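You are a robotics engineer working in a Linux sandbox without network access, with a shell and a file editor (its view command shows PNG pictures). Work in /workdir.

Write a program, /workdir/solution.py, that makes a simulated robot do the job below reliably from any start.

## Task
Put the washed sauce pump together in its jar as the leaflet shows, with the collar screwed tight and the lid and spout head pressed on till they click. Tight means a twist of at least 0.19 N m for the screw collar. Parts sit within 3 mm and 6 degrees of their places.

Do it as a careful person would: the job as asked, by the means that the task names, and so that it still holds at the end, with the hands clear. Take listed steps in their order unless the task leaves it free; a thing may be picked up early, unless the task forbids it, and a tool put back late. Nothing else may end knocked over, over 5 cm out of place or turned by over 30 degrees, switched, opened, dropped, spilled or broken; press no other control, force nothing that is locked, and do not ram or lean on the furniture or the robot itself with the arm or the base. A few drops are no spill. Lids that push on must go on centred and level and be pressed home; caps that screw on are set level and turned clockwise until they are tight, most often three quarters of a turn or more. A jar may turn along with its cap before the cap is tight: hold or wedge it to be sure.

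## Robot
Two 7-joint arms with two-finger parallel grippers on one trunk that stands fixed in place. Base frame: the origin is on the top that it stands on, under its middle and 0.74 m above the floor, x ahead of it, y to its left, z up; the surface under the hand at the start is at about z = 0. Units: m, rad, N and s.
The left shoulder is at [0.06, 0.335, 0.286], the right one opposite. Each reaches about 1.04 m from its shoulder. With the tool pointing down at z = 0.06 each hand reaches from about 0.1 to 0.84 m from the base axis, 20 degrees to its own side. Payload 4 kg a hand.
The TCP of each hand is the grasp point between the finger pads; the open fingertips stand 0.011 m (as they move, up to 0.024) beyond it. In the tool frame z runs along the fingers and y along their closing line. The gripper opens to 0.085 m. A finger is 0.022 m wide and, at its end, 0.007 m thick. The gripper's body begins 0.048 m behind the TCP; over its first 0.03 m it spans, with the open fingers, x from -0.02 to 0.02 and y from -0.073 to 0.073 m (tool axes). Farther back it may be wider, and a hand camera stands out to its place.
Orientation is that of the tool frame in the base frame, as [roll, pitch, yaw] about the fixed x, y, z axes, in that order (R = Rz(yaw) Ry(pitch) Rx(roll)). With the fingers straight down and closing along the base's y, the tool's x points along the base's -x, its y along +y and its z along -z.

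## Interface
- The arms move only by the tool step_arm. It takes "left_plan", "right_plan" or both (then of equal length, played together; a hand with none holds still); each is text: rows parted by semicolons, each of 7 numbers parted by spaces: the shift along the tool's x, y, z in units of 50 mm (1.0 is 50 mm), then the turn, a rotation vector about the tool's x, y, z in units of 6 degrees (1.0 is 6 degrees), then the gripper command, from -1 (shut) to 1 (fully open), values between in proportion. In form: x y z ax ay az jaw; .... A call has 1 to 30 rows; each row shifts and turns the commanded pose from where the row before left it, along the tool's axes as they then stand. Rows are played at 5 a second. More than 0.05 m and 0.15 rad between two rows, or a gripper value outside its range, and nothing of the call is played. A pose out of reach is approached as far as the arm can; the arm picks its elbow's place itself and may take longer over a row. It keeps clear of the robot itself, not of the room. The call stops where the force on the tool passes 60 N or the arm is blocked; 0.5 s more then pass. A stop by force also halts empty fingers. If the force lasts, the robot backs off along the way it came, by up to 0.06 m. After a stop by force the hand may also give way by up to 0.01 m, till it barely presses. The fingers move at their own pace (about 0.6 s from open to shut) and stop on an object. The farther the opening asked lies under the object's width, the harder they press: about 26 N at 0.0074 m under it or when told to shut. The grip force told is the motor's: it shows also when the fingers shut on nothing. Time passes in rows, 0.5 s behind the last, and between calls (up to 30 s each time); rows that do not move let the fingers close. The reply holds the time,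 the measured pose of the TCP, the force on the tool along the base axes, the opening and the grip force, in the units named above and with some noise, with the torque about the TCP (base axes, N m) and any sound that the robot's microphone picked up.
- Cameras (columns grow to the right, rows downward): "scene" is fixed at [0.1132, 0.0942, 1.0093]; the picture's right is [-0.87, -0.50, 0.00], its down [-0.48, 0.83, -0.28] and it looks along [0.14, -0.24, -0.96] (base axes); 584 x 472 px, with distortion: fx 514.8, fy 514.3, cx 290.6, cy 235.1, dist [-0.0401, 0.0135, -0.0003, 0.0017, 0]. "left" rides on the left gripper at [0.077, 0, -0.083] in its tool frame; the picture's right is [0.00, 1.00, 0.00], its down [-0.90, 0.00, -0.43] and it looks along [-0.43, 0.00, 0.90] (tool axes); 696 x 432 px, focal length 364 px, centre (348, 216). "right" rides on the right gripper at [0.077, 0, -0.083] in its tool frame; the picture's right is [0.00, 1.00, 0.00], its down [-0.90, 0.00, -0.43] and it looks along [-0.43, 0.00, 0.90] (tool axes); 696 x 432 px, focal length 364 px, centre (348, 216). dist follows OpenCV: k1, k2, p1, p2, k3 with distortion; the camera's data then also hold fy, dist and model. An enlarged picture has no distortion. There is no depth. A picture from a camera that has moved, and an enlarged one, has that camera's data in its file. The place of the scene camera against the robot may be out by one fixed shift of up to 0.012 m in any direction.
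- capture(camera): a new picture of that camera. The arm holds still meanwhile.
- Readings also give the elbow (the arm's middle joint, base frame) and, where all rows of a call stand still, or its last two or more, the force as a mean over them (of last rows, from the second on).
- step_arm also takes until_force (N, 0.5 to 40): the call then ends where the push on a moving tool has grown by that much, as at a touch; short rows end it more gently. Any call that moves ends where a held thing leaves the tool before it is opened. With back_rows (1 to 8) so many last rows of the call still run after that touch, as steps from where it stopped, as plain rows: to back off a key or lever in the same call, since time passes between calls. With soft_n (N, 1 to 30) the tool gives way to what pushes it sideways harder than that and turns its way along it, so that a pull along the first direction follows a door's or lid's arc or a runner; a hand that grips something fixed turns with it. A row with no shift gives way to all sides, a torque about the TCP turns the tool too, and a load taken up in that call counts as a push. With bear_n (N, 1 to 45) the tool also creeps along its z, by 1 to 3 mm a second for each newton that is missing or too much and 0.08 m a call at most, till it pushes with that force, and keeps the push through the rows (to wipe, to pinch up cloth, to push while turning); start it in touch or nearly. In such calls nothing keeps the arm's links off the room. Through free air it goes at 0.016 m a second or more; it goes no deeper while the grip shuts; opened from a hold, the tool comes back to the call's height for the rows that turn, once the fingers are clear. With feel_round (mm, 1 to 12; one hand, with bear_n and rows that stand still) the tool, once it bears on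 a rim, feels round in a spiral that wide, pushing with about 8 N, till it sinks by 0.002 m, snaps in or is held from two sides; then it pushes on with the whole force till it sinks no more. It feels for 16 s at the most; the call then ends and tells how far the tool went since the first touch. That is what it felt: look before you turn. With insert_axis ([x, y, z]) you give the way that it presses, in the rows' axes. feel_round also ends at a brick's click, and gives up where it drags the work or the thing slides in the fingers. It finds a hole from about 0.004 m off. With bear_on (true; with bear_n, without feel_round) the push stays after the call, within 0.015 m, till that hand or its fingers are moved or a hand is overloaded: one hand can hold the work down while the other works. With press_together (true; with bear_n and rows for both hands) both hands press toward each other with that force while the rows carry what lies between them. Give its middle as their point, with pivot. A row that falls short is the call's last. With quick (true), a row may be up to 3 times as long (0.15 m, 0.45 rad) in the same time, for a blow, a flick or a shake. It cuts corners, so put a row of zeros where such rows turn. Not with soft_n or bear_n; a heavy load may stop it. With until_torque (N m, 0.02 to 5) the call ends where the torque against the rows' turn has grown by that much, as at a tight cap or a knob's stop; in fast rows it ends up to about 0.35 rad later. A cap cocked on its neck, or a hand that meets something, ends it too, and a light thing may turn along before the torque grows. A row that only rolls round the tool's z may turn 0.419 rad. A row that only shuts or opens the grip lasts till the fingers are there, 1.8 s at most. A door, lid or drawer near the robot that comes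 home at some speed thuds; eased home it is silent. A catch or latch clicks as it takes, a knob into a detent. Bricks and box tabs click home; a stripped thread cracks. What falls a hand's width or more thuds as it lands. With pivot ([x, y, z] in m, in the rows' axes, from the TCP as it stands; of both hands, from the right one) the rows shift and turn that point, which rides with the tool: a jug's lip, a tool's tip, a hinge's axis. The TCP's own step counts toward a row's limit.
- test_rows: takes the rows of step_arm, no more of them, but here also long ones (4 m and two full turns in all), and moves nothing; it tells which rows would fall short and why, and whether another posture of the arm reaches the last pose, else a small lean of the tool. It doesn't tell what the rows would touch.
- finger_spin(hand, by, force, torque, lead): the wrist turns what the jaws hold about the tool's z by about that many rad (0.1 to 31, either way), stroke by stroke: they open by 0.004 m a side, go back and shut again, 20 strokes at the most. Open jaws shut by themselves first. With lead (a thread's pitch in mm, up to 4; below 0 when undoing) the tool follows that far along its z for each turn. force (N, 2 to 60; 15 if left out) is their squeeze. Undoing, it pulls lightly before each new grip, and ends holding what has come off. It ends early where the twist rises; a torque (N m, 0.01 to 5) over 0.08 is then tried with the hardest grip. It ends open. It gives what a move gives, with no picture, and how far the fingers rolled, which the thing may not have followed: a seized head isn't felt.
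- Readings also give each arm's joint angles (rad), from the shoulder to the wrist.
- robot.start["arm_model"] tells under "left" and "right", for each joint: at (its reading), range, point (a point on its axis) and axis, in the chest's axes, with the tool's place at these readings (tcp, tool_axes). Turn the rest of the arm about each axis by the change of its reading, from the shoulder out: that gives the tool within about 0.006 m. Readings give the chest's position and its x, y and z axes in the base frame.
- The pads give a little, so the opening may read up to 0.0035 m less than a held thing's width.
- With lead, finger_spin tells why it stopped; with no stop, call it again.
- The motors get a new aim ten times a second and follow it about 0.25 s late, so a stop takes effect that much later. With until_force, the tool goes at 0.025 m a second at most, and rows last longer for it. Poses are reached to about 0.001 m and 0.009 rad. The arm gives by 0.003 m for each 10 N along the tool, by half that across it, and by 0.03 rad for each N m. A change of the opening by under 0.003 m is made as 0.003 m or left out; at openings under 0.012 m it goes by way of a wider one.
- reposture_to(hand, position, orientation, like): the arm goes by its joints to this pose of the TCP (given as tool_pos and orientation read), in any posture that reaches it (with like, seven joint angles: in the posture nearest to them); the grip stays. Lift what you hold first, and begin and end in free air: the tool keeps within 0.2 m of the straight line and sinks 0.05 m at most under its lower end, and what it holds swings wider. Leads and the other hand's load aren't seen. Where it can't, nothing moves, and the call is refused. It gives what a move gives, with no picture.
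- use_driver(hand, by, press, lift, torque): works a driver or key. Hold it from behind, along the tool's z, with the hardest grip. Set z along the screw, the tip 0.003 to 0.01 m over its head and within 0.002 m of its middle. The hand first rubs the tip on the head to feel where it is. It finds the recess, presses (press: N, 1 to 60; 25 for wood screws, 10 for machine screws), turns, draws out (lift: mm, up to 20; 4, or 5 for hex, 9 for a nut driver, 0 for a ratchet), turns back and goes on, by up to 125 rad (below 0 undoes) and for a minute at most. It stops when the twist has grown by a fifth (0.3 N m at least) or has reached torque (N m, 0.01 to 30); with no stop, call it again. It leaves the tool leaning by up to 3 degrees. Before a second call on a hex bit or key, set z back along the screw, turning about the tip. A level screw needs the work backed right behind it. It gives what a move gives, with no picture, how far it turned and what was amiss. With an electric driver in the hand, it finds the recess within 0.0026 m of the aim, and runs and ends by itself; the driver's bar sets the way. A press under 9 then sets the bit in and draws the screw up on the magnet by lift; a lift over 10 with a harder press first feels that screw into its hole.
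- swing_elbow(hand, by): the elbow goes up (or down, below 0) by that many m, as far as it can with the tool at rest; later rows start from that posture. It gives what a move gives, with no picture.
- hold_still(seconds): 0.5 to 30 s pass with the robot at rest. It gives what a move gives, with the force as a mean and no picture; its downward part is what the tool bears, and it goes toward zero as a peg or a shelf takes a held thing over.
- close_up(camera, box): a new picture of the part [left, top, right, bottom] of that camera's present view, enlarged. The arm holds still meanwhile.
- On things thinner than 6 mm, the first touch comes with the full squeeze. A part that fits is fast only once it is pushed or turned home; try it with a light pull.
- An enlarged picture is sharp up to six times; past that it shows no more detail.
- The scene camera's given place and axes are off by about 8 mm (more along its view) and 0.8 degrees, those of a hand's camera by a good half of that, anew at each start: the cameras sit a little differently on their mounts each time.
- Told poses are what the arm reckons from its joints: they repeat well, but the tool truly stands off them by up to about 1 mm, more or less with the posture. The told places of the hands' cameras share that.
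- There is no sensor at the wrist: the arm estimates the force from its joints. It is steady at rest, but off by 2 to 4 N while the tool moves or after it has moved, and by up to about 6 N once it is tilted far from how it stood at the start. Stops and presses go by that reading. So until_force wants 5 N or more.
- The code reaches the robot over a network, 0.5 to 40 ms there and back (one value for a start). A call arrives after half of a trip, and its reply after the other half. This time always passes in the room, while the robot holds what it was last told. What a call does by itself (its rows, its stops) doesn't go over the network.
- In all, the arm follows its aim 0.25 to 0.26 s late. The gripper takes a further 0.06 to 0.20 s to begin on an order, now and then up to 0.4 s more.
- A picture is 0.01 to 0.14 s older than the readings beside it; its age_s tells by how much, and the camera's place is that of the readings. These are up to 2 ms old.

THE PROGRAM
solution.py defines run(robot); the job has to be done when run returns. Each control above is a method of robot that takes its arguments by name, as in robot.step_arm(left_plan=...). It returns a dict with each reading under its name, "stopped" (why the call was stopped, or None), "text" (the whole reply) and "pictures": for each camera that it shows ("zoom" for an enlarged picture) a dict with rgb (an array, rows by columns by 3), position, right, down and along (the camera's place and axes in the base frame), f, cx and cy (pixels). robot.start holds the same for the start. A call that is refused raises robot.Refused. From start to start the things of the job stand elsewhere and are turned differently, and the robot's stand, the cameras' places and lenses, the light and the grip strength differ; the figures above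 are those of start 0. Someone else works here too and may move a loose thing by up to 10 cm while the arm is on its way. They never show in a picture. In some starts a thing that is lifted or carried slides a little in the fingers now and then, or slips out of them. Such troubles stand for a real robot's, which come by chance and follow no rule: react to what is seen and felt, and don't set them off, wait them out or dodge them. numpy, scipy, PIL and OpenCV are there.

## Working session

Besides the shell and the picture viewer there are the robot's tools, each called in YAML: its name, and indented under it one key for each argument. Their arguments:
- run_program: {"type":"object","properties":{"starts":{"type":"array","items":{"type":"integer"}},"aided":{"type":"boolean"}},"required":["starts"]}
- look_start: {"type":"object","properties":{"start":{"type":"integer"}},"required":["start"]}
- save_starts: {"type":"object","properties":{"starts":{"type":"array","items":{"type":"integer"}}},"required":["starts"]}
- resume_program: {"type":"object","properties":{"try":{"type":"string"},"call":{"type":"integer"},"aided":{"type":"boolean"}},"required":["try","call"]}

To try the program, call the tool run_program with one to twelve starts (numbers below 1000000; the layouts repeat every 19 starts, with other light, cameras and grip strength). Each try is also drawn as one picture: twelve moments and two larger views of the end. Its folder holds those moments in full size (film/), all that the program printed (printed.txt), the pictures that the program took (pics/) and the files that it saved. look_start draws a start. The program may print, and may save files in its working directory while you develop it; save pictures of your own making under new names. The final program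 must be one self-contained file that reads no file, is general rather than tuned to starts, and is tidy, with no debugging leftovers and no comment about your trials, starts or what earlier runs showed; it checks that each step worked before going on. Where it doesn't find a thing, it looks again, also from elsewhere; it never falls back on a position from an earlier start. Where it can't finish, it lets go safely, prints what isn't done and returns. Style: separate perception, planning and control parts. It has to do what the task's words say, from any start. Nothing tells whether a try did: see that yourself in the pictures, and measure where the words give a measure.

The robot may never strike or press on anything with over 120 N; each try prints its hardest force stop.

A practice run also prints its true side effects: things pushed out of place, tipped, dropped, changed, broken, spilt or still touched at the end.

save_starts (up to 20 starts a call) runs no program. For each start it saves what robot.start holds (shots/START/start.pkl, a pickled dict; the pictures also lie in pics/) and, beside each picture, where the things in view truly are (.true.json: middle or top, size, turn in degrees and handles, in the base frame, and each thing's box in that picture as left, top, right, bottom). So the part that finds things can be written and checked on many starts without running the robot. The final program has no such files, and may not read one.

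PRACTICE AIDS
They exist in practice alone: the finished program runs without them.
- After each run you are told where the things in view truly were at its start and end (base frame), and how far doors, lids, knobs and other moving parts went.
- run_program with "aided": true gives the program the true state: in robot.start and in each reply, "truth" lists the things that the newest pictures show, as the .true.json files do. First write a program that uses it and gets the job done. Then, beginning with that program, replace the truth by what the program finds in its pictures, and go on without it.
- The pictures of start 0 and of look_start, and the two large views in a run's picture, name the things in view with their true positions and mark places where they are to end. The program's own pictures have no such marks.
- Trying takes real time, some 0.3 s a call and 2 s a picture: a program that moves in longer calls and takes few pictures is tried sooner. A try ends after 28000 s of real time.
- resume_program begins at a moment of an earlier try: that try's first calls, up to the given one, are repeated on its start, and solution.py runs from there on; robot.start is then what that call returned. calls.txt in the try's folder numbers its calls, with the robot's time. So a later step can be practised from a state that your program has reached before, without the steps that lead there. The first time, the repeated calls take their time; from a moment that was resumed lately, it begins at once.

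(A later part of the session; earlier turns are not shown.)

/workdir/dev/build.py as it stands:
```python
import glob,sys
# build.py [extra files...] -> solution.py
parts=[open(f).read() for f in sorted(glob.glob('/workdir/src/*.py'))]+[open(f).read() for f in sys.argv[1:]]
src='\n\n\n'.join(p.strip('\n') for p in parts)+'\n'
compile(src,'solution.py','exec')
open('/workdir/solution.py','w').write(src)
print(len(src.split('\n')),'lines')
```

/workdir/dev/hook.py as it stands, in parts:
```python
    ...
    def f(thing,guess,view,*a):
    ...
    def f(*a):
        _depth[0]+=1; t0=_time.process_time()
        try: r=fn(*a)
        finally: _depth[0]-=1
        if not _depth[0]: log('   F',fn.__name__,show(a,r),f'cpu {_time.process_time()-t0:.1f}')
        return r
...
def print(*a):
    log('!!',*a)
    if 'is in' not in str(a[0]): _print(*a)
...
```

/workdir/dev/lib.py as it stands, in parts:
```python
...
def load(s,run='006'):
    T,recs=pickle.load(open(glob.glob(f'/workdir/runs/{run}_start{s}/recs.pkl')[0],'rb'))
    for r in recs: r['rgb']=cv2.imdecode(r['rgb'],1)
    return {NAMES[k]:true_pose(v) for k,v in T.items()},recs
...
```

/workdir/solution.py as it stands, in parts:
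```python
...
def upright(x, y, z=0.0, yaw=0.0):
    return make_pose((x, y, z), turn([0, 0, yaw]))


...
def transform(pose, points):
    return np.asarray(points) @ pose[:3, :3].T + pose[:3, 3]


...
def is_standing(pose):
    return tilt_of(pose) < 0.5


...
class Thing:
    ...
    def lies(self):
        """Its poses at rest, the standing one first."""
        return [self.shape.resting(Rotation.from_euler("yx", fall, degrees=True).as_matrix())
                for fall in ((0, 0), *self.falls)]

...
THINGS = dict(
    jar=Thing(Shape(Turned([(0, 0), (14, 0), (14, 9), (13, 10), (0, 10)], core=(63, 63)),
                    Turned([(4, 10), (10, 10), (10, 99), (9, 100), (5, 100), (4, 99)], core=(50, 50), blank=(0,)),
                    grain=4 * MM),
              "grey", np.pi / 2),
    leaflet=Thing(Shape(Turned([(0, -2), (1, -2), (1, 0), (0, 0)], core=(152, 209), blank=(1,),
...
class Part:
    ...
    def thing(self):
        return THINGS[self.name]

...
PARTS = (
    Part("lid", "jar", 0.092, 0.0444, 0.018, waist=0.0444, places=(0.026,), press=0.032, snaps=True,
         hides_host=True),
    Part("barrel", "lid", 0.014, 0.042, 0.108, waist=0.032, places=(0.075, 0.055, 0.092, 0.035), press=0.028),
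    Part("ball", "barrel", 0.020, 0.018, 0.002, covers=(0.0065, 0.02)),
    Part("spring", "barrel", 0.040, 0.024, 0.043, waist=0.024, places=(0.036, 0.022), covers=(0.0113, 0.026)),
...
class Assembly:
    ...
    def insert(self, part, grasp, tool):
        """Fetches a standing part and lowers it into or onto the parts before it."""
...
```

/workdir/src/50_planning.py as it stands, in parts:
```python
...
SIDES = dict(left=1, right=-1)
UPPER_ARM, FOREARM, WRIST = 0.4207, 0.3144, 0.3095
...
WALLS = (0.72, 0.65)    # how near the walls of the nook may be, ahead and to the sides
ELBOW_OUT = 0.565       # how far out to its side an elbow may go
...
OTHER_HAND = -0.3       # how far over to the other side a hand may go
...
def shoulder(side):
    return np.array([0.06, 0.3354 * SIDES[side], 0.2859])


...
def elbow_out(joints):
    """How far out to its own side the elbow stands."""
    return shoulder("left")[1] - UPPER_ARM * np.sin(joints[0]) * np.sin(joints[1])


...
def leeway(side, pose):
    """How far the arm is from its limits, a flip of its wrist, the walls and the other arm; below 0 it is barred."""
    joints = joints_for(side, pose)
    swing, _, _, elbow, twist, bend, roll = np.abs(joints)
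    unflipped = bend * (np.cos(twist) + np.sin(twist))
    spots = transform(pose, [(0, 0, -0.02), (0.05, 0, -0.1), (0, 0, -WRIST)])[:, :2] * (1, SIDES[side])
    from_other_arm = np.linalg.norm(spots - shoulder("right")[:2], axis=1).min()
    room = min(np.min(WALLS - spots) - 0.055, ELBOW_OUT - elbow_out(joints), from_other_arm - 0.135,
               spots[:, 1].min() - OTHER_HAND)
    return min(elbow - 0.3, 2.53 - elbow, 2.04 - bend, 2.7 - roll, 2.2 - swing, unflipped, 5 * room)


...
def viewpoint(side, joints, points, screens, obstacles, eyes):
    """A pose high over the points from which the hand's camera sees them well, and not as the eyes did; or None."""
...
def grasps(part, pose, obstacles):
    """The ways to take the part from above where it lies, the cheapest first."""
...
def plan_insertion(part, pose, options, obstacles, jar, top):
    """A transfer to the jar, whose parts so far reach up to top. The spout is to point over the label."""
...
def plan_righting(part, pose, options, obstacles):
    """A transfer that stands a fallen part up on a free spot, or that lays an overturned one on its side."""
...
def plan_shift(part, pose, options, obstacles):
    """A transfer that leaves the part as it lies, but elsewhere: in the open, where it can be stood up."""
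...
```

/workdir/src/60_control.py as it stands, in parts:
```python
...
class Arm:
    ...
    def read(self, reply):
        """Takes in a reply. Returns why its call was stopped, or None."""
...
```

run_program:
  starts: [81,82,87,88,89,90,91,92]
  aided: true

```text
start 81: the program ran to its end; ended at 541 s after 255 calls; force stops 0; side effects: none; picture: runs/053_start81/film.png
truly, at the start (base frame, m): sauce jar middle [0.332, 0.124, 0.05], turned -13.0 degrees; pump barrel middle [0.331, -0.139, 0.061], turned 112.0 degrees; valve ball middle [0.45, -0.239, 0.009], turned 40.0 degrees; pump spring middle [0.425, -0.159, 0.029], turned 99.0 degrees; pump plunger middle [0.18, -0.231, 0.048], turned 165.0 degrees; guide bush middle [0.172, -0.111, 0.009], turned -38.0 degrees; portion ring middle [0.478, -0.032, 0.008], turned -111.0 degrees; jar lid middle [0.339, 0.335, 0.017], turned -101.0 degrees; screw collar middle [0.483, 0.326, 0.018], turned -43.0 degrees; leaflet middle [0.656, 0.098, 0.133], turned -88.0 degrees; ball rest middle [0.309, -0.035, 0.01], turned -90.0 degrees
truly, at the end (base frame, m): sauce jar middle [0.332, 0.124, 0.05], turned -13.0 degrees; pump barrel middle [0.332, 0.124, 0.075], turned 139.0 degrees; valve ball middle [0.45, -0.239, 0.009], turned 40.0 degrees; pump spring middle [0.425, -0.159, 0.029], turned 99.0 degrees; pump plunger middle [0.18, -0.231, 0.048], turned 165.0 degrees; guide bush middle [0.172, -0.111, 0.009], turned -38.0 degrees; portion ring middle [0.478, -0.032, 0.008], turned -111.0 degrees; jar lid middle [0.332, 0.124, 0.109], turned -103.0 degrees; screw collar middle [0.483, 0.326, 0.018], turned -43.0 degrees; spout head middle [0.162, 0.226, 0.016], turned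 -173.0 degrees
barrel: it is not between the fingers
Stopped: test ends. Not put in: ball, spring, plunger, bush, collar, ring, spout.

start 82: the program ran to its end; ended at 521 s after 248 calls; force stops 0; side effects: none; picture: runs/053_start82/film.png
truly, at the start (base frame, m): sauce jar middle [0.221, 0.073, 0.05], turned -6.0 degrees; pump barrel middle [0.396, -0.321, 0.061], turned -28.0 degrees; valve ball middle [0.399, -0.071, 0.009], turned 8.0 degrees; pump spring middle [0.465, -0.177, 0.029], turned -58.0 degrees; pump plunger middle [0.352, -0.064, 0.048], turned -80.0 degrees; guide bush middle [0.345, -0.135, 0.009], turned -79.0 degrees; portion ring middle [0.482, -0.051, 0.008], turned 156.0 degrees; jar lid middle [0.3, 0.242, 0.017], turned 177.0 degrees; screw collar middle [0.473, 0.224, 0.018], turned -179.0 degrees; spout head middle [0.391, 0.099, 0.016], turned -38.0 degrees; leaflet middle [0.638, 0.055, 0.133], turned -90.0 degrees; ball rest middle [0.259, -0.085, 0.01], turned -90.0 degrees
truly, at the end (base frame, m): sauce jar middle [0.221, 0.073, 0.05], turned -6.0 degrees; pump barrel middle [0.221, 0.073, 0.075], turned 27.0 degrees; valve ball middle [0.399, -0.071, 0.009], turned 8.0 degrees; pump spring middle [0.465, -0.177, 0.029], turned -58.0 degrees; pump plunger middle [0.352, -0.064, 0.048], turned -80.0 degrees; guide bush middle [0.345, -0.135, 0.009], turned -79.0 degrees; portion ring middle [0.482, -0.051, 0.008], turned 156.0 degrees; jar lid middle [0.221, 0.073, 0.109], turned 174.0 degrees; screw collar middle [0.473, 0.224, 0.018], turned -179.0 degrees; spout head middle [0.391, 0.099, 0.016], turned -38.0 degrees
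barrel: it is not between the fingers
Stopped: test ends. Not put in: ball, spring, plunger, bush, collar, ring, spout.

start 87: the program ran to its end; ended at 726 s after 329 calls; force stops 0; side effects: none; picture: runs/053_start87/film.png
truly, at the start (base frame, m): sauce jar middle [0.205, 0.094, 0.05], turned 9.0 degrees; pump barrel middle [0.326, -0.196, 0.061], turned -163.0 degrees; valve ball middle [0.425, -0.14, 0.009], turned -142.0 degrees; pump spring middle [0.095, -0.201, 0.029], turned -164.0 degrees; pump plunger middle [0.4, -0.204, 0.048], turned -77.0 degrees; guide bush middle [0.396, -0.052, 0.009], turned -80.0 degrees; portion ring middle [0.467, 0.027, 0.008], turned 123.0 degrees; jar lid middle [0.243, 0.316, 0.017], turned 160.0 degrees; screw collar middle [0.437, 0.205, 0.018], turned 78.0 degrees; spout head middle [0.38, 0.081, 0.016], turned -33.0 degrees; leaflet middle [0.638, 0.055, 0.133], turned -90.0 degrees; ball rest middle [0.259, -0.085, 0.01], turned -90.0 degrees
truly, at the end (base frame, m): sauce jar middle [0.205, 0.094, 0.05], turned 9.0 degrees; pump barrel middle [0.205, 0.094, 0.075], turned -54.0 degrees; valve ball middle [0.425, -0.14, 0.009], turned -142.0 degrees; pump spring middle [0.095, -0.201, 0.029], turned -164.0 degrees; pump plunger middle [0.4, -0.204, 0.048], turned -77.0 degrees; guide bush middle [0.419, -0.04, 0.009], turned -71.0 degrees; portion ring middle [0.467, 0.027, 0.008], turned 123.0 degrees; jar lid middle [0.205, 0.094, 0.109], turned 99.0 degrees; screw collar middle [0.437, 0.205, 0.018], turned 78.0 degrees; spout head middle [0.38, 0.081, 0.016], turned -33.0 degrees
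barrel: it is not between the fingers
Stopped: test ends. Not put in: ball, spring, plunger, bush, collar, ring, spout.

start 88: the program ran to its end; ended at 551 s after 254 calls; force stops 0; side effects: none; picture: runs/053_start88/film.png
truly, at the start (base frame, m): sauce jar middle [0.457, 0.086, 0.05], turned -3.0 degrees; pump barrel middle [0.385, -0.377, 0.061], turned 55.0 degrees; valve ball middle [0.448, -0.327, 0.009], turned 109.0 degrees; pump spring middle [0.319, 0.141, 0.029], turned -136.0 degrees; pump plunger middle [0.293, -0.173, 0.048], turned 34.0 degrees; guide bush middle [0.383, -0.134, 0.009], turned -9.0 degrees; portion ring middle [0.474, -0.116, 0.008], turned -107.0 degrees; jar lid middle [0.232, 0.274, 0.017], turned -3.0 degrees; screw collar middle [0.307, 0.388, 0.018], turned -167.0 degrees; spout head middle [0.397, 0.241, 0.016], turned -141.0 degrees; ball rest middle [0.309, -0.085, 0.01], turned -90.0 degrees; leaflet middle [0.665, 0.048, 0.133], turned -88.0 degrees
truly, at the end (base frame, m): sauce jar middle [0.457, 0.086, 0.05], turned -3.0 degrees; pump barrel middle [0.457, 0.086, 0.075], turned 117.0 degrees; valve ball middle [0.448, -0.327, 0.009], turned 109.0 degrees; pump spring middle [0.319, 0.141, 0.029], turned -136.0 degrees; pump plunger middle [0.293, -0.173, 0.048], turned 34.0 degrees; guide bush middle [0.383, -0.134, 0.009], turned -9.0 degrees; portion ring middle [0.474, -0.116, 0.008], turned -107.0 degrees; jar lid middle [0.457, 0.086, 0.109], turned -3.0 degrees; screw collar middle [0.307, 0.388, 0.018], turned -167.0 degrees; spout head middle [0.397, 0.241, 0.016], turned -141.0 degrees
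barrel: it is not between the fingers
Stopped: test ends. Not put in: ball, spring, plunger, bush, collar, ring, spout.

start 89: the program ran to its end; ended at 693 s after 316 calls; force stops 0; side effects: none; picture: runs/053_start89/film.png
truly, at the start (base frame, m): sauce jar middle [0.421, 0.108, 0.05], turned -24.0 degrees; pump barrel middle [0.545, -0.114, 0.061], turned 156.0 degrees; valve ball middle [0.511, 0.245, 0.009], turned 27.0 degrees; pump spring middle [0.232, 0.082, 0.029], turned 15.0 degrees; pump plunger middle [0.53, -0.181, 0.048], turned -174.0 degrees; guide bush middle [0.202, -0.192, 0.009], turned 73.0 degrees; portion ring middle [0.395, -0.182, 0.008], turned -153.0 degrees; jar lid middle [0.345, 0.299, 0.017], turned -87.0 degrees; screw collar middle [0.211, 0.404, 0.018], turned -10.0 degrees; spout head middle [0.399, 0.436, 0.016], turned -132.0 degrees; ball rest middle [0.309, -0.035, 0.01], turned -90.0 degrees; leaflet middle [0.651, 0.202, 0.133], turned -86.0 degrees
truly, at the end (base frame, m): sauce jar middle [0.421, 0.108, 0.05], turned -24.0 degrees; pump barrel middle [0.421, 0.108, 0.075], turned 99.0 degrees; valve ball middle [0.511, 0.245, 0.009], turned 27.0 degrees; pump spring middle [0.232, 0.082, 0.029], turned 15.0 degrees; pump plunger middle [0.53, -0.181, 0.048], turned -174.0 degrees; guide bush middle [0.202, -0.192, 0.009], turned 73.0 degrees; portion ring middle [0.392, -0.184, 0.008], turned -152.0 degrees; jar lid middle [0.421, 0.108, 0.109], turned -114.0 degrees; screw collar middle [0.211, 0.404, 0.018], turned -10.0 degrees; spout head middle [0.399, 0.436, 0.016], turned -132.0 degrees
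barrel: it is not between the fingers
barrel: stopped in row 1 (right hand): the arm was blocked (forearm on something outside); the commanded pose is now the measured one
Stopped: test ends. Not put in: ball, spring, plunger, bush, collar, ring, spout.

start 90: the program ran to its end; ended at 904 s after 406 calls; force stops 0; side effects: none; picture: runs/053_start90/film.png
truly, at the start (base frame, m): sauce jar middle [0.373, 0.006, 0.05], turned -106.0 degrees; pump barrel middle [0.534, -0.05, 0.061], turned -59.0 degrees; valve ball middle [0.26, -0.317, 0.009], turned 60.0 degrees; pump spring middle [0.23, -0.077, 0.029], turned -23.0 degrees; pump plunger middle [0.152, -0.083, 0.048], turned 56.0 degrees; guide bush middle [0.495, -0.301, 0.009], turned 118.0 degrees; portion ring middle [0.363, -0.39, 0.008], turned 131.0 degrees; jar lid middle [0.312, 0.233, 0.017], turned -95.0 degrees; screw collar middle [0.444, 0.402, 0.018], turned 87.0 degrees; spout head middle [0.483, 0.272, 0.016], turned -156.0 degrees; ball rest middle [0.309, -0.135, 0.01], turned -90.0 degrees; leaflet middle [0.688, 0.005, 0.133], turned -90.0 degrees
truly, at the end (base frame, m): sauce jar middle [0.373, 0.006, 0.05], turned -106.0 degrees; pump barrel middle [0.373, 0.006, 0.075], turned 46.0 degrees; valve ball middle [0.26, -0.317, 0.009], turned 60.0 degrees; pump spring middle [0.23, -0.077, 0.029], turned -23.0 degrees; pump plunger middle [0.152, -0.083, 0.048], turned 56.0 degrees; guide bush middle [0.495, -0.301, 0.009], turned 118.0 degrees; portion ring middle [0.363, -0.39, 0.008], turned 131.0 degrees; jar lid middle [0.373, 0.006, 0.109], turned -106.0 degrees; screw collar middle [0.444, 0.402, 0.018], turned 87.0 degrees; spout head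 middle [0.483, 0.272, 0.016], turned -156.0 degrees
lid: it is no longer where it was seen
barrel: it is not between the fingers
barrel: stopped in row 6 (right hand): the held thing left the tool; the commanded pose is now the measured one
Stopped: test ends. Not put in: ball, spring, plunger, bush, collar, ring, spout.

start 91: the program ran to its end; ended at 618 s after 282 calls; force stops 0; side effects: none; picture: runs/053_start91/film.png
truly, at the start (base frame, m): sauce jar middle [0.289, 0.047, 0.05], turned -177.0 degrees; pump barrel middle [0.339, -0.096, 0.061], turned -116.0 degrees; valve ball middle [0.272, -0.285, 0.009], turned 125.0 degrees; pump spring middle [0.394, -0.301, 0.029], turned -119.0 degrees; pump plunger middle [0.396, -0.247, 0.048], turned 54.0 degrees; guide bush middle [0.422, -0.123, 0.009], turned -12.0 degrees; portion ring middle [0.227, -0.175, 0.008], turned -168.0 degrees; jar lid middle [0.42, 0.35, 0.017], turned 84.0 degrees; screw collar middle [0.233, 0.261, 0.018], turned -3.0 degrees; spout head middle [0.445, 0.067, 0.016], turned 30.0 degrees; leaflet middle [0.619, 0.053, 0.133], turned -87.0 degrees; ball rest middle [0.259, -0.085, 0.01], turned -90.0 degrees
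truly, at the end (base frame, m): sauce jar middle [0.289, 0.047, 0.05], turned -177.0 degrees; pump barrel middle [0.289, 0.047, 0.075], turned 36.0 degrees; valve ball middle [0.22, -0.305, 0.009], turned 127.0 degrees; pump spring middle [0.394, -0.301, 0.029], turned -119.0 degrees; pump plunger middle [0.397, -0.247, 0.048], turned 56.0 degrees; guide bush middle [0.422, -0.123, 0.009], turned -12.0 degrees; portion ring middle [0.227, -0.175, 0.008], turned -168.0 degrees; jar lid middle [0.289, 0.047, 0.109], turned 3.0 degrees; screw collar middle [0.233, 0.261, 0.018], turned -3.0 degrees; spout head middle [0.445, 0.067, 0.016], turned 30.0 degrees
barrel: it is not between the fingers
Stopped: test ends. Not put in: ball, spring, plunger, bush, collar, ring, spout.

start 92: the program ran to its end; ended at 714 s after 317 calls; force stops 0; side effects: none; picture: runs/053_start92/film.png
truly, at the start (base frame, m): sauce jar middle [0.412, 0.029, 0.05], turned -36.0 degrees; pump barrel middle [0.141, 0.025, 0.061], turned -170.0 degrees; valve ball middle [0.452, -0.24, 0.009], turned -103.0 degrees; pump spring middle [0.262, 0.007, 0.029], turned 86.0 degrees; pump plunger middle [0.195, -0.13, 0.048], turned 84.0 degrees; portion ring middle [0.437, -0.308, 0.008], turned 47.0 degrees; jar lid middle [0.431, 0.393, 0.017], turned 3.0 degrees; screw collar middle [0.296, 0.236, 0.018], turned 107.0 degrees; spout head middle [0.193, 0.17, 0.016], turned -44.0 degrees; ball rest middle [0.309, -0.135, 0.01], turned -90.0 degrees; leaflet middle [0.649, -0.039, 0.133], turned -93.0 degrees
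truly, at the end (base frame, m): sauce jar middle [0.412, 0.029, 0.05], turned -36.0 degrees; pump barrel middle [0.412, 0.029, 0.075], turned -148.0 degrees; valve ball middle [0.452, -0.24, 0.009], turned -103.0 degrees; pump spring middle [0.262, 0.007, 0.029], turned 86.0 degrees; pump plunger middle [0.195, -0.13, 0.048], turned 84.0 degrees; guide bush middle [0.24, -0.353, 0.009], turned 137.0 degrees; portion ring middle [0.437, -0.308, 0.008], turned 47.0 degrees; jar lid middle [0.412, 0.029, 0.109], turned -36.0 degrees; screw collar middle [0.296, 0.236, 0.018], turned 107.0 degrees; spout head middle [0.193, 0.17, 0.016], turned -44.0 degrees
lid: stopped in row 9 (left hand): the held thing left the tool; the commanded pose is now the measured one
barrel: it is not between the fingers
barrel: neither hand can take it where it lies
Stopped: test ends. Not put in: ball, spring, plunger, bush, collar, ring, spout.
```

```bash
cd /workdir; grep -c leant runs/053*/log.txt | tr '\n' ' '; echo; n=$(grep -n -m1 "leant\|blocked" runs/053_start89/log.txt | cut -d: -f1); sed -n "$((n-16)),$((n+14))p" runs/053_start89/log.txt | cut -c1-330; ls runs/053_start89/film; cat src/27_hand.py | sed -n 1,28p; grep -n "def tool_pose" -A6 src/10_geometry.py
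```

```text
runs/053_start81/log.txt:0 runs/053_start82/log.txt:0 runs/053_start87/log.txt:0 runs/053_start88/log.txt:0 runs/053_start89/log.txt:1 runs/053_start90/log.txt:0 runs/053_start91/log.txt:0 runs/053_start92/log.txt:0 
  212 step r t489.5 p 448.3 -189.9 178.3 F 1.0 -0.9 0.9 Tz 0.050 w 31.8 g 36  barrel:470 -197 174 y71 t63  
      ** slid barrel [-0.1  0.1  0.2] tilt 63 40 Fz 1.2 z 0.1794
  213 step r t491.8 p 487.7 -233.7 179.4 F 0.9 -1.1 1.2 Tz 0.050 w 31.8 g 36  barrel:509 -226 184 y110 t40  
      ** slid barrel [-0.   0.3  0.1] tilt 40 23 Fz 1.1 z 0.1789
  214 step r t493.8 p 518.7 -267.3 178.9 F 1.1 -0.8 1.1 Tz 0.240 w 31.8 g 36 ELBOW y -0.50 j -0.87 0.56 -0.90 2.07 -0.23 0.35 1.19  barrel:532 -252 190 y140 t23  
  215 swin r t495.9 p 518.7 -267.5 178.4 F 0.7 -0.6 0.5 Tz 0.210 w 31.8 g 36 {'by': 0.3} barrel:532 -252 190 y140 t23  right hand out of reach, approached as far as the arm can: row 1
      ** slid barrel [ 0.5 -0.7 -0.4] tilt 23 15 Fz 1.6 z 0.1787
  216 step r t497.0 p 531.8 -282.9 178.7 F -0.2 -2.0 1.6 Tz 0.240 w 31.8 g 36 ELBOW y -0.48 j -0.70 0.57 -0.48 1.95 -0.80 0.70 2.03  barrel:540 -266 193 y153 t15  
  217 swin r t498.1 p 531.7 -282.5 178.2 F 0.2 -2.7 1.6 Tz 0.330 w 31.8 g 36 {'by': 0.3} barrel:540 -266 192 y153 t15  right hand out of reach, approached as far as the arm can: row 1
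      ** slid barrel [0.1 0.2 0.1] tilt 15 8 Fz 3.0 z 0.1784
  218 step r t499.2 p 545.1 -297.5 178.4 F 0.6 -1.3 3.0 Tz 0.180 w 31.8 g 36 ELBOW y -0.50 j -0.65 0.71 -0.32 1.74 -0.80 1.03 2.24  barrel:549 -281 195 y166 t8  
  219 swin r t500.4 p 545.3 -297.2 178.3 F 0.6 -0.4 2.8 Tz 0.310 w 31.8 g 36 ELBOW y -0.47 j -0.52 0.68 -0.13 1.75 -0.91 1.11 2.32 {'by': 0.3} barrel:549 -281 195 y166 t8  right hand out of reach, approached as far as the arm can: row 1
      ** slid barrel [ 0.3  0.4 -0.5] tilt 8 3 Fz 2.0 z 0.1784
  220 step r t501.3 p 554.3 -307.1 178.4 F 0.0 -1.4 2.0 Tz 0.110 w 31.8 g 35 ELBOW y -0.49 j -0.55 0.81 -0.15 1.56 -0.83 1.30 2.35  barrel:556 -292 197 y175 t3  
  221 swin r t502.1 p 554.4 -307.0 178.3 F -0.1 -1.4 2.2 Tz 0.100 w 31.8 g 36 ELBOW y -0.49 j -0.55 0.81 -0.15 1.57 -0.83 1.29 2.35 {'by': 0.3} barrel:556 -292 196 y175 t3  right hand out of reach, approached as far as the arm can: row 1
      ** slid barrel [ 0.2 -0.6  0.7] tilt 3 0 Fz 2.3 z 0.181
  222 step r t503.2 p 557.2 -305.1 181.0 F -1.4 -2.6 2.3 Tz -0.070 w 31.8 g 36 ELBOW y -0.50 j -0.55 0.86 -0.17 1.48 -0.79 1.38 2.35  barrel:557 -290 200 y179 t0 STOP stopped in row 1 (right hand): the arm was blocked (forearm on something outside); the commanded pose is now t the right forearm leant on something, up to 25 N | s
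!! barrel: stopped in row 1 (right hand): the arm was blocked (forearm on something outside); the commanded pose is now the measured one
  223 swin r t504.1 p 557.1 -305.1 181.0 F -1.2 -2.6 2.1 Tz -0.060 w 31.8 g 36 ELBOW y -0.50 j -0.55 0.86 -0.17 1.48 -0.79 1.38 2.35 {'by': 0.3} barrel:557 -290 200 y179 t0  right hand out of reach, approached as far as the arm can: row 1 | stops so far: 1
      ** slid barrel [-0.6  0.3 -0.1] tilt 0 13 Fz 1.6 z 0.2111
  224 step r t506.0 p 535.1 -282.0 211.1 F 0.1 -1.3 1.6 Tz 0.180 w 31.8 g 36  barrel:542 -265 226 y158 t13  stops so far: 1
      ** slid barrel [-0.7  0.5 -0.5] tilt 13 36 Fz -1.5 z 0.2122
  225 step r t508.3 p 496.7 -240.2 212.2 F 0.5 0.2 -1.5 Tz 0.130 w 31.8 g 36  barrel:516 -230 219 y119 t36  stops so far: 1
      ** slid barrel [ 0.4  0.5 -0. ] tilt 36 61 Fz -0.5 z 0.212
  226 step r t510.8 p 452.8 -193.6 212.0 F 1.3 -1.1 -0.5 Tz 0.040 w 31.8 g 36  barrel:475 -200 209 y76 t61  stops so far: 1
      ** slid barrel [ 0.2 -0.3  0.1] tilt 61 86 Fz 0.5 z 0.2117
  227 step r t513.4 p 408.7 -148.1 211.7 F 0.1 -1.6 0.5 Tz 0.070 w 31.8 g 35  barrel:419 -165 199 y33 t86  stops so far: 1
      ** slid barrel [-0.4  0.1  0.8] tilt 86 88 Fz 0.3 z 0.212
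  228 step r t514.1 p 404.6 -143.5 212.0 F 0.1 -1.2 0.3 Tz -0.170 w 31.8 g 36  barrel:413 -160 198 y28 t88  stops so far: 1
  229 step r t514.8 p 404.6 -143.4 200.3 F 0.4 -0.7 1.1 Tz 0.060 w 31.8 g 36  barrel:413 -160 186 y28 t88  stops so far: 1
  230 step r t520.9 p 403.5 -142.0 62.5 F -0.3 -1.2 1.7 Tz -0.100 w 31.8 g 36 {'until_force': 10} barrel:412 -159 49 y28 t88  stops so far: 1
00_0s.png
01_37s.png
02_60s.png
03_84s.png
04_121s.png
05_161s.png
06_212s.png
07_297s.png
08_373s.png
09_469s.png
10_583s.png
11_693s.png
# ======================================================================================
# The hand, and how it holds each part and puts it in
# ======================================================================================

HAND_CAMERA = np.array([0.077, 0, -0.083])


def fingertip(opening):
    """How far the fingertips stand beyond the TCP."""
    return float(np.sqrt(0.05715 ** 2 - (opening / 2 - 0.0054) ** 2)) - 0.0325


def hand_boxes(opening):
    """Boxes round the hand and the wrist, in the tool frame."""
    tip, half = fingertip(opening), opening / 2
    boxes = [Box((-0.02, -0.038, -0.08), (0.02, 0.038, -0.048)),
             Box((-0.056, -0.045, -0.15), (0.045, 0.045, -0.076)),
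             Box((0.04, -0.022, -0.12), (0.098, 0.022, -0.074)),
             Box((-0.05, -0.05, -0.36), (0.09, 0.05, -0.145))]
    for side in (-1, 1):
        boxes += [Box((-0.011, side * half, tip - 0.006), (0.011, side * (half + 0.0075), tip)),
                  Box((-0.011, side * half, tip - 0.045), (0.011, side * (half + 0.015), tip - 0.006)),
                  Box((-0.02, side * max(half - 0.012, 0.007), -0.08), (0.02, side * (half + 0.035), tip - 0.045)),
                  Box((-0.014, side * 0.03, -0.097), (0.014, side * (0.052 + half / 2), tip - 0.052)),
                  Box((-0.014, side * 0.03, -0.097), (0.014, side * (0.065 + half / 5), tip - 0.071))]
    return boxes


103:def tool_pose(position, yaw, pitch=0.0):
104-    """Fingers down, the hand's camera looking towards yaw; pitch swings the fingers that way too."""
105-    return make_pose(position, turn([0, 0, yaw]) @ turn([0, -pitch, 0]) @ np.diag([-1.0, 1.0, -1.0]))
106-
```

View /workdir/runs/053_start89/film.png

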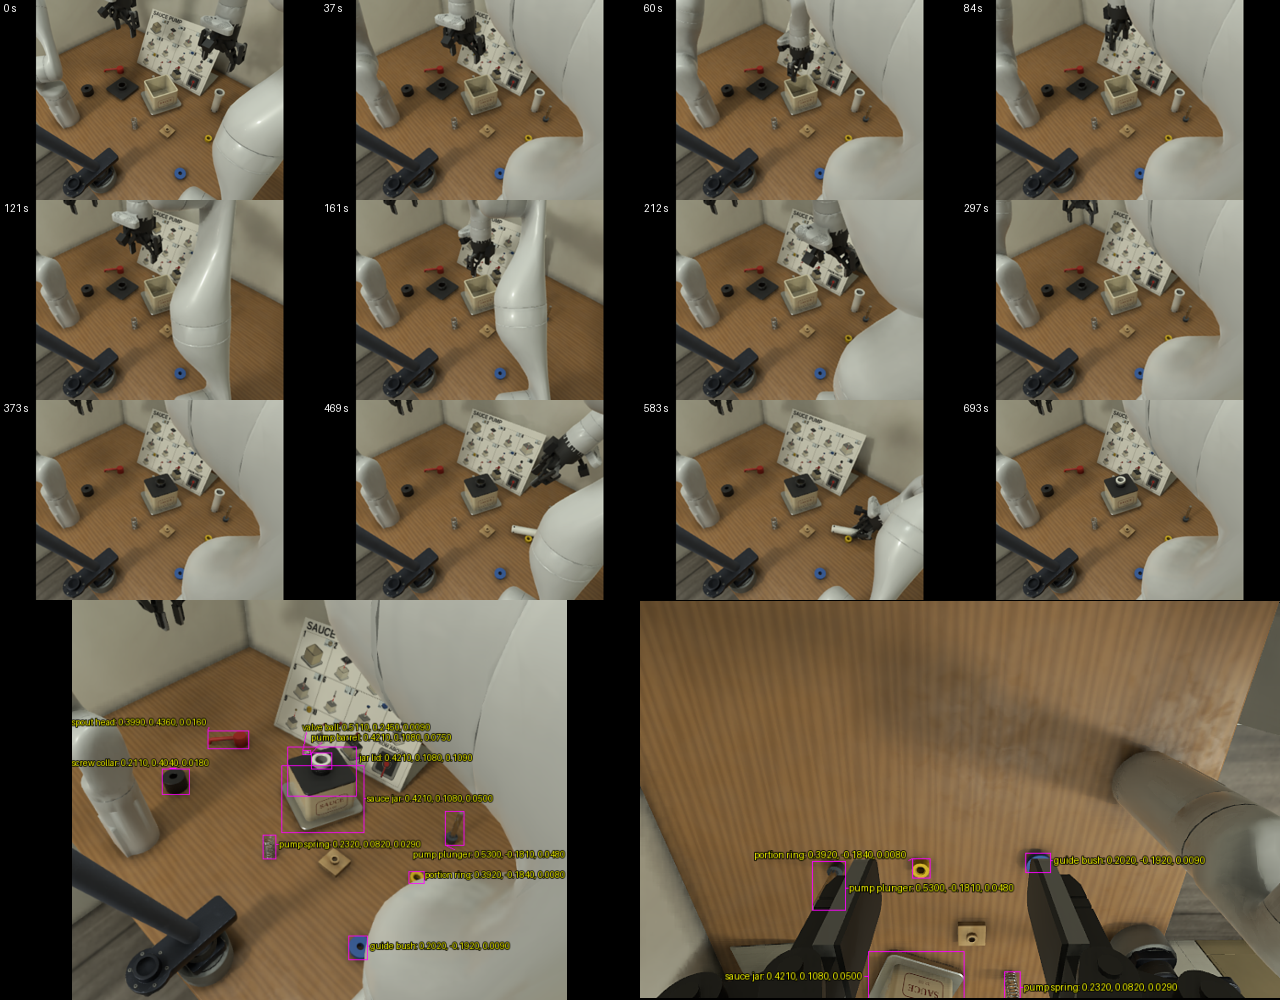

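```bash
cd /workdir; export OMP_NUM_THREADS=1; cat > /tmp/f.py <<'EOF'
import pickle,glob,numpy as np
from scipy.spatial.transform import Rotation as R
st=pickle.load(open(sorted(glob.glob('/workdir/shots/*/start.pkl'))[0],'rb'))
m=st['arm_model']['right']; print({k:(v if k!='joints' else '...') for k,v in m.items()} if isinstance(m,dict) else m)
J=m['joints']
def fk(q):
    pts=[np.array(j['point'],float) for j in J]+[np.array(m['tcp'],float)]; ax=[np.array(j['axis'],float) for j in J]
    for i in range(7):
        r=R.from_rotvec(ax[i]*(q[i]-J[i]['at'])); c=pts[i].copy()
        for k in range(i+1,8): pts[k]=c+r.apply(pts[k]-c)
        for k in range(i+1,7): ax[k]=r.apply(ax[k])
    return np.array(pts)+[0,0,0.2859],np.array(ax)
for q in ([-0.55,0.86,-0.17,1.48,-0.79,1.38,2.35],[-0.55,0.81,-0.15,1.57,-0.83,1.29,2.35]):
    p,a=fk(q); print(np.round(p,3)); print('axis6',np.round(a[5],2),'axis5',np.round(a[4],2))
EOF
python3 /tmp/f.py; grep -n "plan_righting" runs/053_start89/log.txt; grep -h "plan_righting\|plan_shift" runs/05[23]*/log.txt runs/03[5-6]*/log.txt | grep -v NONE | awk '{print $3,$4,$6,$12,$13,$14,$15}' | head -50
```

```text
{'at': [-0.64141, 0.34331, -1.30184, 1.56155, 0.33196, 1.48911, 2.46807], 'range': [[-3.05433, 3.05433], [-2.19911, 2.19911], [-3.05433, 3.05433], [0.03491, 2.53073], [-3.05433, 3.05433], [-2.04204, 2.04204], [-3.05433, 3.05433]], 'point': [[0.06, -0.33, -0.1283], [0.0568, -0.3343, 0.0], [0.1097, -0.3818, 0.1981], [0.1628, -0.4193, 0.3983], [0.3217, -0.2851, 0.3836], [0.4042, -0.2192, 0.375], [0.4043, -0.219, 0.2076]], 'axis': [[0.0, 0.0, 1.0], [0.5983, 0.8013, 0.0], [-0.2697, 0.2013, -0.9417], [-0.5684, 0.7561, 0.3244], [-0.7798, -0.6208, 0.0807], [-0.6229, 0.7823, -0.0004], [-0.0009, -0.0002, 1.0]], 'slides': [False, False, False,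 False, False, False, False], 'tcp': [0.4044, -0.219, 0.0655], 'tool_axes': [[-1.0, 0.001, -0.0009], [0.001, 1.0, 0.0002], [0.0009, 0.0002, -1.0]]}
221:   F plan_righting barrel right pitch 0.52/1.01 cost 2.55 open 0.052 to [ 0.5596 -0.3132  0.0433] cpu 2.6
288:   F plan_righting barrel right pitch 0.52/1.00 cost 3.80 open 0.052 to [ 0.4868 -0.0595  0.1004] cpu 2.0
barrel left 0.52/1.01 [0.4979 0.2269 0.0634] cpu
plunger right 0.78/0.88 [ 0.4496 -0.0758 0.0722]
spout left 0.81/0.76 [0.4986 0.4115 0.0306] cpu
spout left 0.52/1.06 [0.5214 0.0621 0.0212] cpu
plunger right 0.32/1.04 [ 0.206 -0.013 0.0534]
plunger left 0.65/1.06 [0.5028 0.0842 0.07 ]
spout right 0.77/0.81 [0.4488 0.0951 0.0367] cpu
spout left 0.52/1.05 [ 0.4178 -0.0034 0.0226]
barrel right 0.55/1.01 [ 0.3216 -0.2532 0.0633]
barrel right 0.52/1.01 [ 0.5596 -0.3132 0.0433]
barrel right 0.52/1.00 [ 0.4868 -0.0595 0.1004]
barrel right 0.00/0.13 [ 0.5028 -0.1315 0.0347]
barrel left 0.00/0.14 [ 0.5031 -0.1314 0.0347]
barrel right 0.52/1.01 [ 0.4966 -0.1328 0.0834]
barrel right 0.64/1.01 [ 0.2538 -0.2836 0.0836]
bush left 0.49/1.09 [ 0.2695 -0.2343 0.027
bush right 0.78/0.79 [ 0.56 -0.2563 0.0307]
bush right 0.78/0.79 [ 0.56 -0.2563 0.0307]
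bush right 0.64/1.05 [ 0.5621 -0.2567 0.0209]
bush left 0.64/1.05 [ 0.5432 -0.242 0.0209]
bush right 0.78/0.79 [ 0.56 -0.3163 0.0307]
bush right 0.78/0.79 [ 0.56 -0.4037 0.0307]
bush right 0.00/0.00 [ 0.56 -0.3035 0.035
bush right 0.78/0.79 [ 0.5511 -0.2947 0.0231]
plunger right 0.00/0.00 [ 0.5633 -0.3735 0.0257]
plunger right 0.78/0.88 [ 0.548 -0.3479 0.0553]
spout left 0.52/1.05 [ 0.3905 -0.1966 0.0212]
spring left 0.78/0.79 [0.5607 0.466 0.0474] cpu
lid left 0.05/0.00 [0.5 0.36 0.0408] cpu
bush right 0.78/0.79 [ 0.56 -0.3163 0.0307]
bush right 0.64/1.05 [ 0.5622 -0.3168 0.0209]
lid left 0.02/0.00 [0.38 0.36 0.0406] cpu
spout left 0.86/0.79 [ 0.4121 -0.0047 0.0236]Traceback (most recent call last):
  File "/tmp/f.py", line 5, in <module>
    J=m['joints']
      ~^^^^^^^^^^
KeyError: 'joints'
```

```bash
cd /workdir; export OMP_NUM_THREADS=1; python3 - <<'EOF'
s=open('/tmp/f.py').read()
s=s.replace("; print({k:(v if k!='joints' else '...') for k,v in m.items()} if isinstance(m,dict) else m)","").replace("J=m['joints']","J=[dict(point=p,axis=a,at=t) for p,a,t in zip(m['point'],m['axis'],m['at'])]")
exec(s)
EOF
grep -n "wall" dev/*.py | head; ls; ls notes* 2>/dev/null
```

```text
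[[ 0.06  -0.33   0.158]
 [ 0.057 -0.335  0.286]
 [ 0.19  -0.423  0.423]
 [ 0.328 -0.501  0.561]
 [ 0.475 -0.543  0.419]
 [ 0.549 -0.566  0.347]
 [ 0.553 -0.425  0.257]
 [ 0.555 -0.305  0.181]]
axis6 [0.71 0.36 0.6 ] axis5 [-0.69  0.23  0.68]
[[ 0.06  -0.33   0.158]
 [ 0.057 -0.335  0.286]
 [ 0.184 -0.42   0.431]
 [ 0.316 -0.494  0.577]
 [ 0.457 -0.536  0.428]
 [ 0.527 -0.56   0.353]
 [ 0.541 -0.423  0.257]
 [ 0.554 -0.307  0.177]]
axis6 [0.74 0.33 0.58] axis5 [-0.66  0.23  0.72]
dev/solution_v1.py:216:        """The straight outlines of the round walls, as seen from the eye."""
dev/solution_v1.py:922:    """The jar's pose, turned by quarters so that its -y wall is the one with the most print on it.
dev/solution_v1.py:924:    Grazing views count for little, and a wall that none shows ranks between a blank and a printed one.
dev/solution_v1.py:927:    wall = np.column_stack([across.ravel(), np.full(across.size, -0.0603), up.ravel()])
dev/solution_v1.py:930:        points, amounts, weights = transform(pose, wall), [0.025], [1e-4]
dev/solution_v1.py:986:WALLS = (0.72, 0.65)    # how near the walls of the nook may be, ahead and to the sides
dev/solution_v1.py:1013:    """How far the arm is from its limits, a flip of its wrist, the walls and the other arm; below 0 it is barred."""
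dev/solution_v1.py:1302:        """A turning hand makes the elbow stray. This lifts it again before it gets near a wall."""
dev/solution_v2.py:216:        """The straight outlines of the round walls, as seen from the eye."""
dev/solution_v2.py:926:    """The jar's pose, turned by quarters so that its -y wall is the one with the most print on it.
dev
pics
runs
shots
solution.py
src
start0
v
```

```bash
cd /workdir; export OMP_NUM_THREADS=1; python3 - <<'EOF'
p='src/50_planning.py'; s=open(p).read()
old=s[s.index("    spots = transform(pose, [(0, 0, -0.02)"):s.index("    return min(elbow - 0.3")]
print(old)
new='''    spots = transform(pose, [(0, 0, -0.02), (0.05, 0, -0.1), (0, 0, -WRIST)])[:, :2] * (1, SIDES[side])
    from_walls = np.min((WALLS - spots).min(axis=1) - (0.055, 0.055, 0.105))
    from_other_arm = np.linalg.norm(spots - shoulder("right")[:2], axis=1).min()
    room = min(from_walls, ELBOW_OUT - elbow_out(joints), from_other_arm - 0.135, spots[:, 1].min() - OTHER_HAND)
'''
open(p,'w').write(s.replace(old,new))
EOF
python3 dev/build.py; cp solution.py /tmp/sol_new.py; cp dev/solution_v3.py /tmp/sol_old.py; nproc
cat > dev/t38.py <<'EOF'
import sys,importlib,numpy as np
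from multiprocessing import Pool
sys.path.insert(0,'/tmp')
M=[importlib.import_module(n) for n in ('sol_old','sol_new')]
def case(seed):
    rng=np.random.default_rng(seed); out=[]
    k=rng.integers(9); edge=rng.integers(3); lying=rng.random()<.4; yaw=rng.uniform(-3.14,3.14)
    x,y=(rng.uniform(.12,.58),rng.uniform(.44,.6)*rng.choice([-1,1])) if edge else (rng.uniform(.52,.64),rng.uniform(.25,.55)*rng.choice([-1,1]))
    for m in M:
        part=m.PARTS[k]; lies=part.thing.lies; lie=lies[1] if lying and len(lies)>1 else lies[0]
        pose=m.upright(x,y,0,yaw)@lie; jar=m.upright(.33,0,0,.3)
        obs=np.vstack([m.transform(p,s.surface) for s,p in m.FIXTURES+[(m.THINGS['jar'].shape,jar)]])
        o=m.grasps(part,pose,obs)
        if m.is_standing(pose): plan=m.plan_insertion(part,pose,o,obs,jar,.1 if k==0 else .13)
        else: plan=m.plan_righting(part,pose,o,obs)
        kind='direct' if plan else 'shift' if m.plan_shift(part,pose,o,obs) else 'NONE'
        pts=m.transform(pose,part.thing.shape.samples); side='left' if y>0 else 'right'
        v=m.viewpoint(side,np.zeros(7),pts,[],obs,[])
        out.append((kind,round(float(np.arccos(min(-plan[0].tool[2,2],1))),2) if plan else None,v is not None))
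    return part.name,round(x,2),round(y,2),bool(m.is_standing(pose)),out
if __name__=='__main__':
    R=Pool(8).map(case,range(120))
    for r in R:
        if r[4][0]!=r[4][1] or r[4][1][0]=='NONE': print(r)
    print([sum(r[4][i][0]=='NONE' for r in R) for i in (0,1)])
EOF
time python3 dev/t38.py
```

```text
    spots = transform(pose, [(0, 0, -0.02), (0.05, 0, -0.1), (0, 0, -WRIST)])[:, :2] * (1, SIDES[side])
    from_other_arm = np.linalg.norm(spots - shoulder("right")[:2], axis=1).min()
    room = min(np.min(WALLS - spots) - 0.055, ELBOW_OUT - elbow_out(joints), from_other_arm - 0.135,
               spots[:, 1].min() - OTHER_HAND)

2038 lines
1
('ring', 0.53, np.float64(0.43), False, [('direct', 0.52, True), ('direct', 0.64, True)])
('collar', 0.16, np.float64(-0.54), True, [('direct', 0.2, True), ('direct', 0.35, True)])
('spout', 0.22, np.float64(-0.49), True, [('direct', 0.35, True), ('direct', 0.2, True)])
('collar', 0.61, np.float64(-0.51), True, [('direct', 0.0, True), ('direct', 0.2, True)])
('plunger', 0.28, np.float64(-0.54), True, [('direct', 0.0, True), ('direct', 0.2, True)])
('spout', 0.16, np.float64(0.6), True, [('NONE', None, True), ('NONE', None, True)])
('spout', 0.58, np.float64(-0.37), True, [('direct', 0.0, True), ('direct', 0.2, True)])
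('ball', 0.16, np.float64(0.54), True, [('direct', 0.2, True), ('direct', 0.35, True)])
('collar', 0.42, np.float64(-0.51), False, [('direct', 0.55, True), ('shift', None, True)])
('lid', 0.27, np.float64(-0.59), False, [('NONE', None, True), ('NONE', None, True)])
('spout', 0.26, np.float64(-0.53), True, [('direct', 0.0, True), ('direct', 0.2, True)])
('bush', 0.15, np.float64(-0.55), True, [('direct', 0.2, True), ('direct', 0.35, True)])
('bush', 0.5, np.float64(-0.58), True, [('direct', 0.0, True), ('direct', 0.2, True)])
('barrel', 0.44, np.float64(0.54), True, [('direct', 0.0, True), ('direct', 0.2, True)])
('lid', 0.41, np.float64(0.54), True, [('direct', 0.0, True), ('direct', 0.2, True)])
('spout', 0.12, np.float64(-0.53), True, [('direct', 0.35, True), ('NONE', None, True)])
('collar', 0.63, np.float64(-0.28), True, [('direct', 0.0, True), ('direct', 0.2, True)])
('spring', 0.45, np.float64(-0.53), False, [('direct', 0.55, True), ('shift', None, True)])
('plunger', 0.25, np.float64(0.55), True, [('direct', 0.0, True), ('direct', 0.2, True)])
('plunger', 0.27, np.float64(0.58), True, [('direct', 0.0, True), ('direct', 0.2, True)])
('ring', 0.26, np.float64(0.54), False, [('direct', 0.78, True), ('direct', 0.8, True)])
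('bush', 0.56, np.float64(0.56), True, [('direct', 0.0, True), ('direct', 0.2, True)])
('bush', 0.6, np.float64(-0.53), False, [('direct', 0.55, True), ('direct', 0.64, True)])
('lid', 0.14, np.float64(0.45), False, [('NONE', None, True), ('NONE', None, True)])
('lid', 0.4, np.float64(-0.51), False, [('NONE', None, True), ('NONE', None, True)])
('collar', 0.56, np.float64(-0.35), False, [('direct', 0.55, True), ('direct', 0.64, True)])
('ring', 0.13, np.float64(-0.53), True, [('direct', 0.2, True), ('direct', 0.35, True)])
('bush', 0.31, np.float64(0.55), True, [('direct', 0.0, True), ('direct', 0.2, True)])
('spout', 0.32, np.float64(0.55), True, [('direct', 0.0, True), ('direct', 0.2, True)])
('barrel', 0.44, np.float64(-0.54), False, [('direct', 0.55, True), ('shift', None, True)])
('ball', 0.63, np.float64(-0.4), True, [('direct', 0.0, True), ('direct', 0.2, True)])
('spring', 0.19, np.float64(-0.56), True, [('direct', 0.0, True), ('direct', 0.2, True)])
[4, 5]
real	2m1.566s
user	3m57.638s
sys	0m0.184s
```

```bash
cd /workdir; python3 dev/build.py; awk 'length>120' solution.py | wc -l; python3 -m pyflakes solution.py 2>&1 | head; grep -n -i "truth\|pickle\|open(\|debug\|TODO" solution.py | head; cp solution.py dev/solution_v4.py; rm -rf dev/src_ctx11; cp -r src dev/src_ctx11
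```

```text
2038 lines
0
python3.13: No module named pyflakes
```

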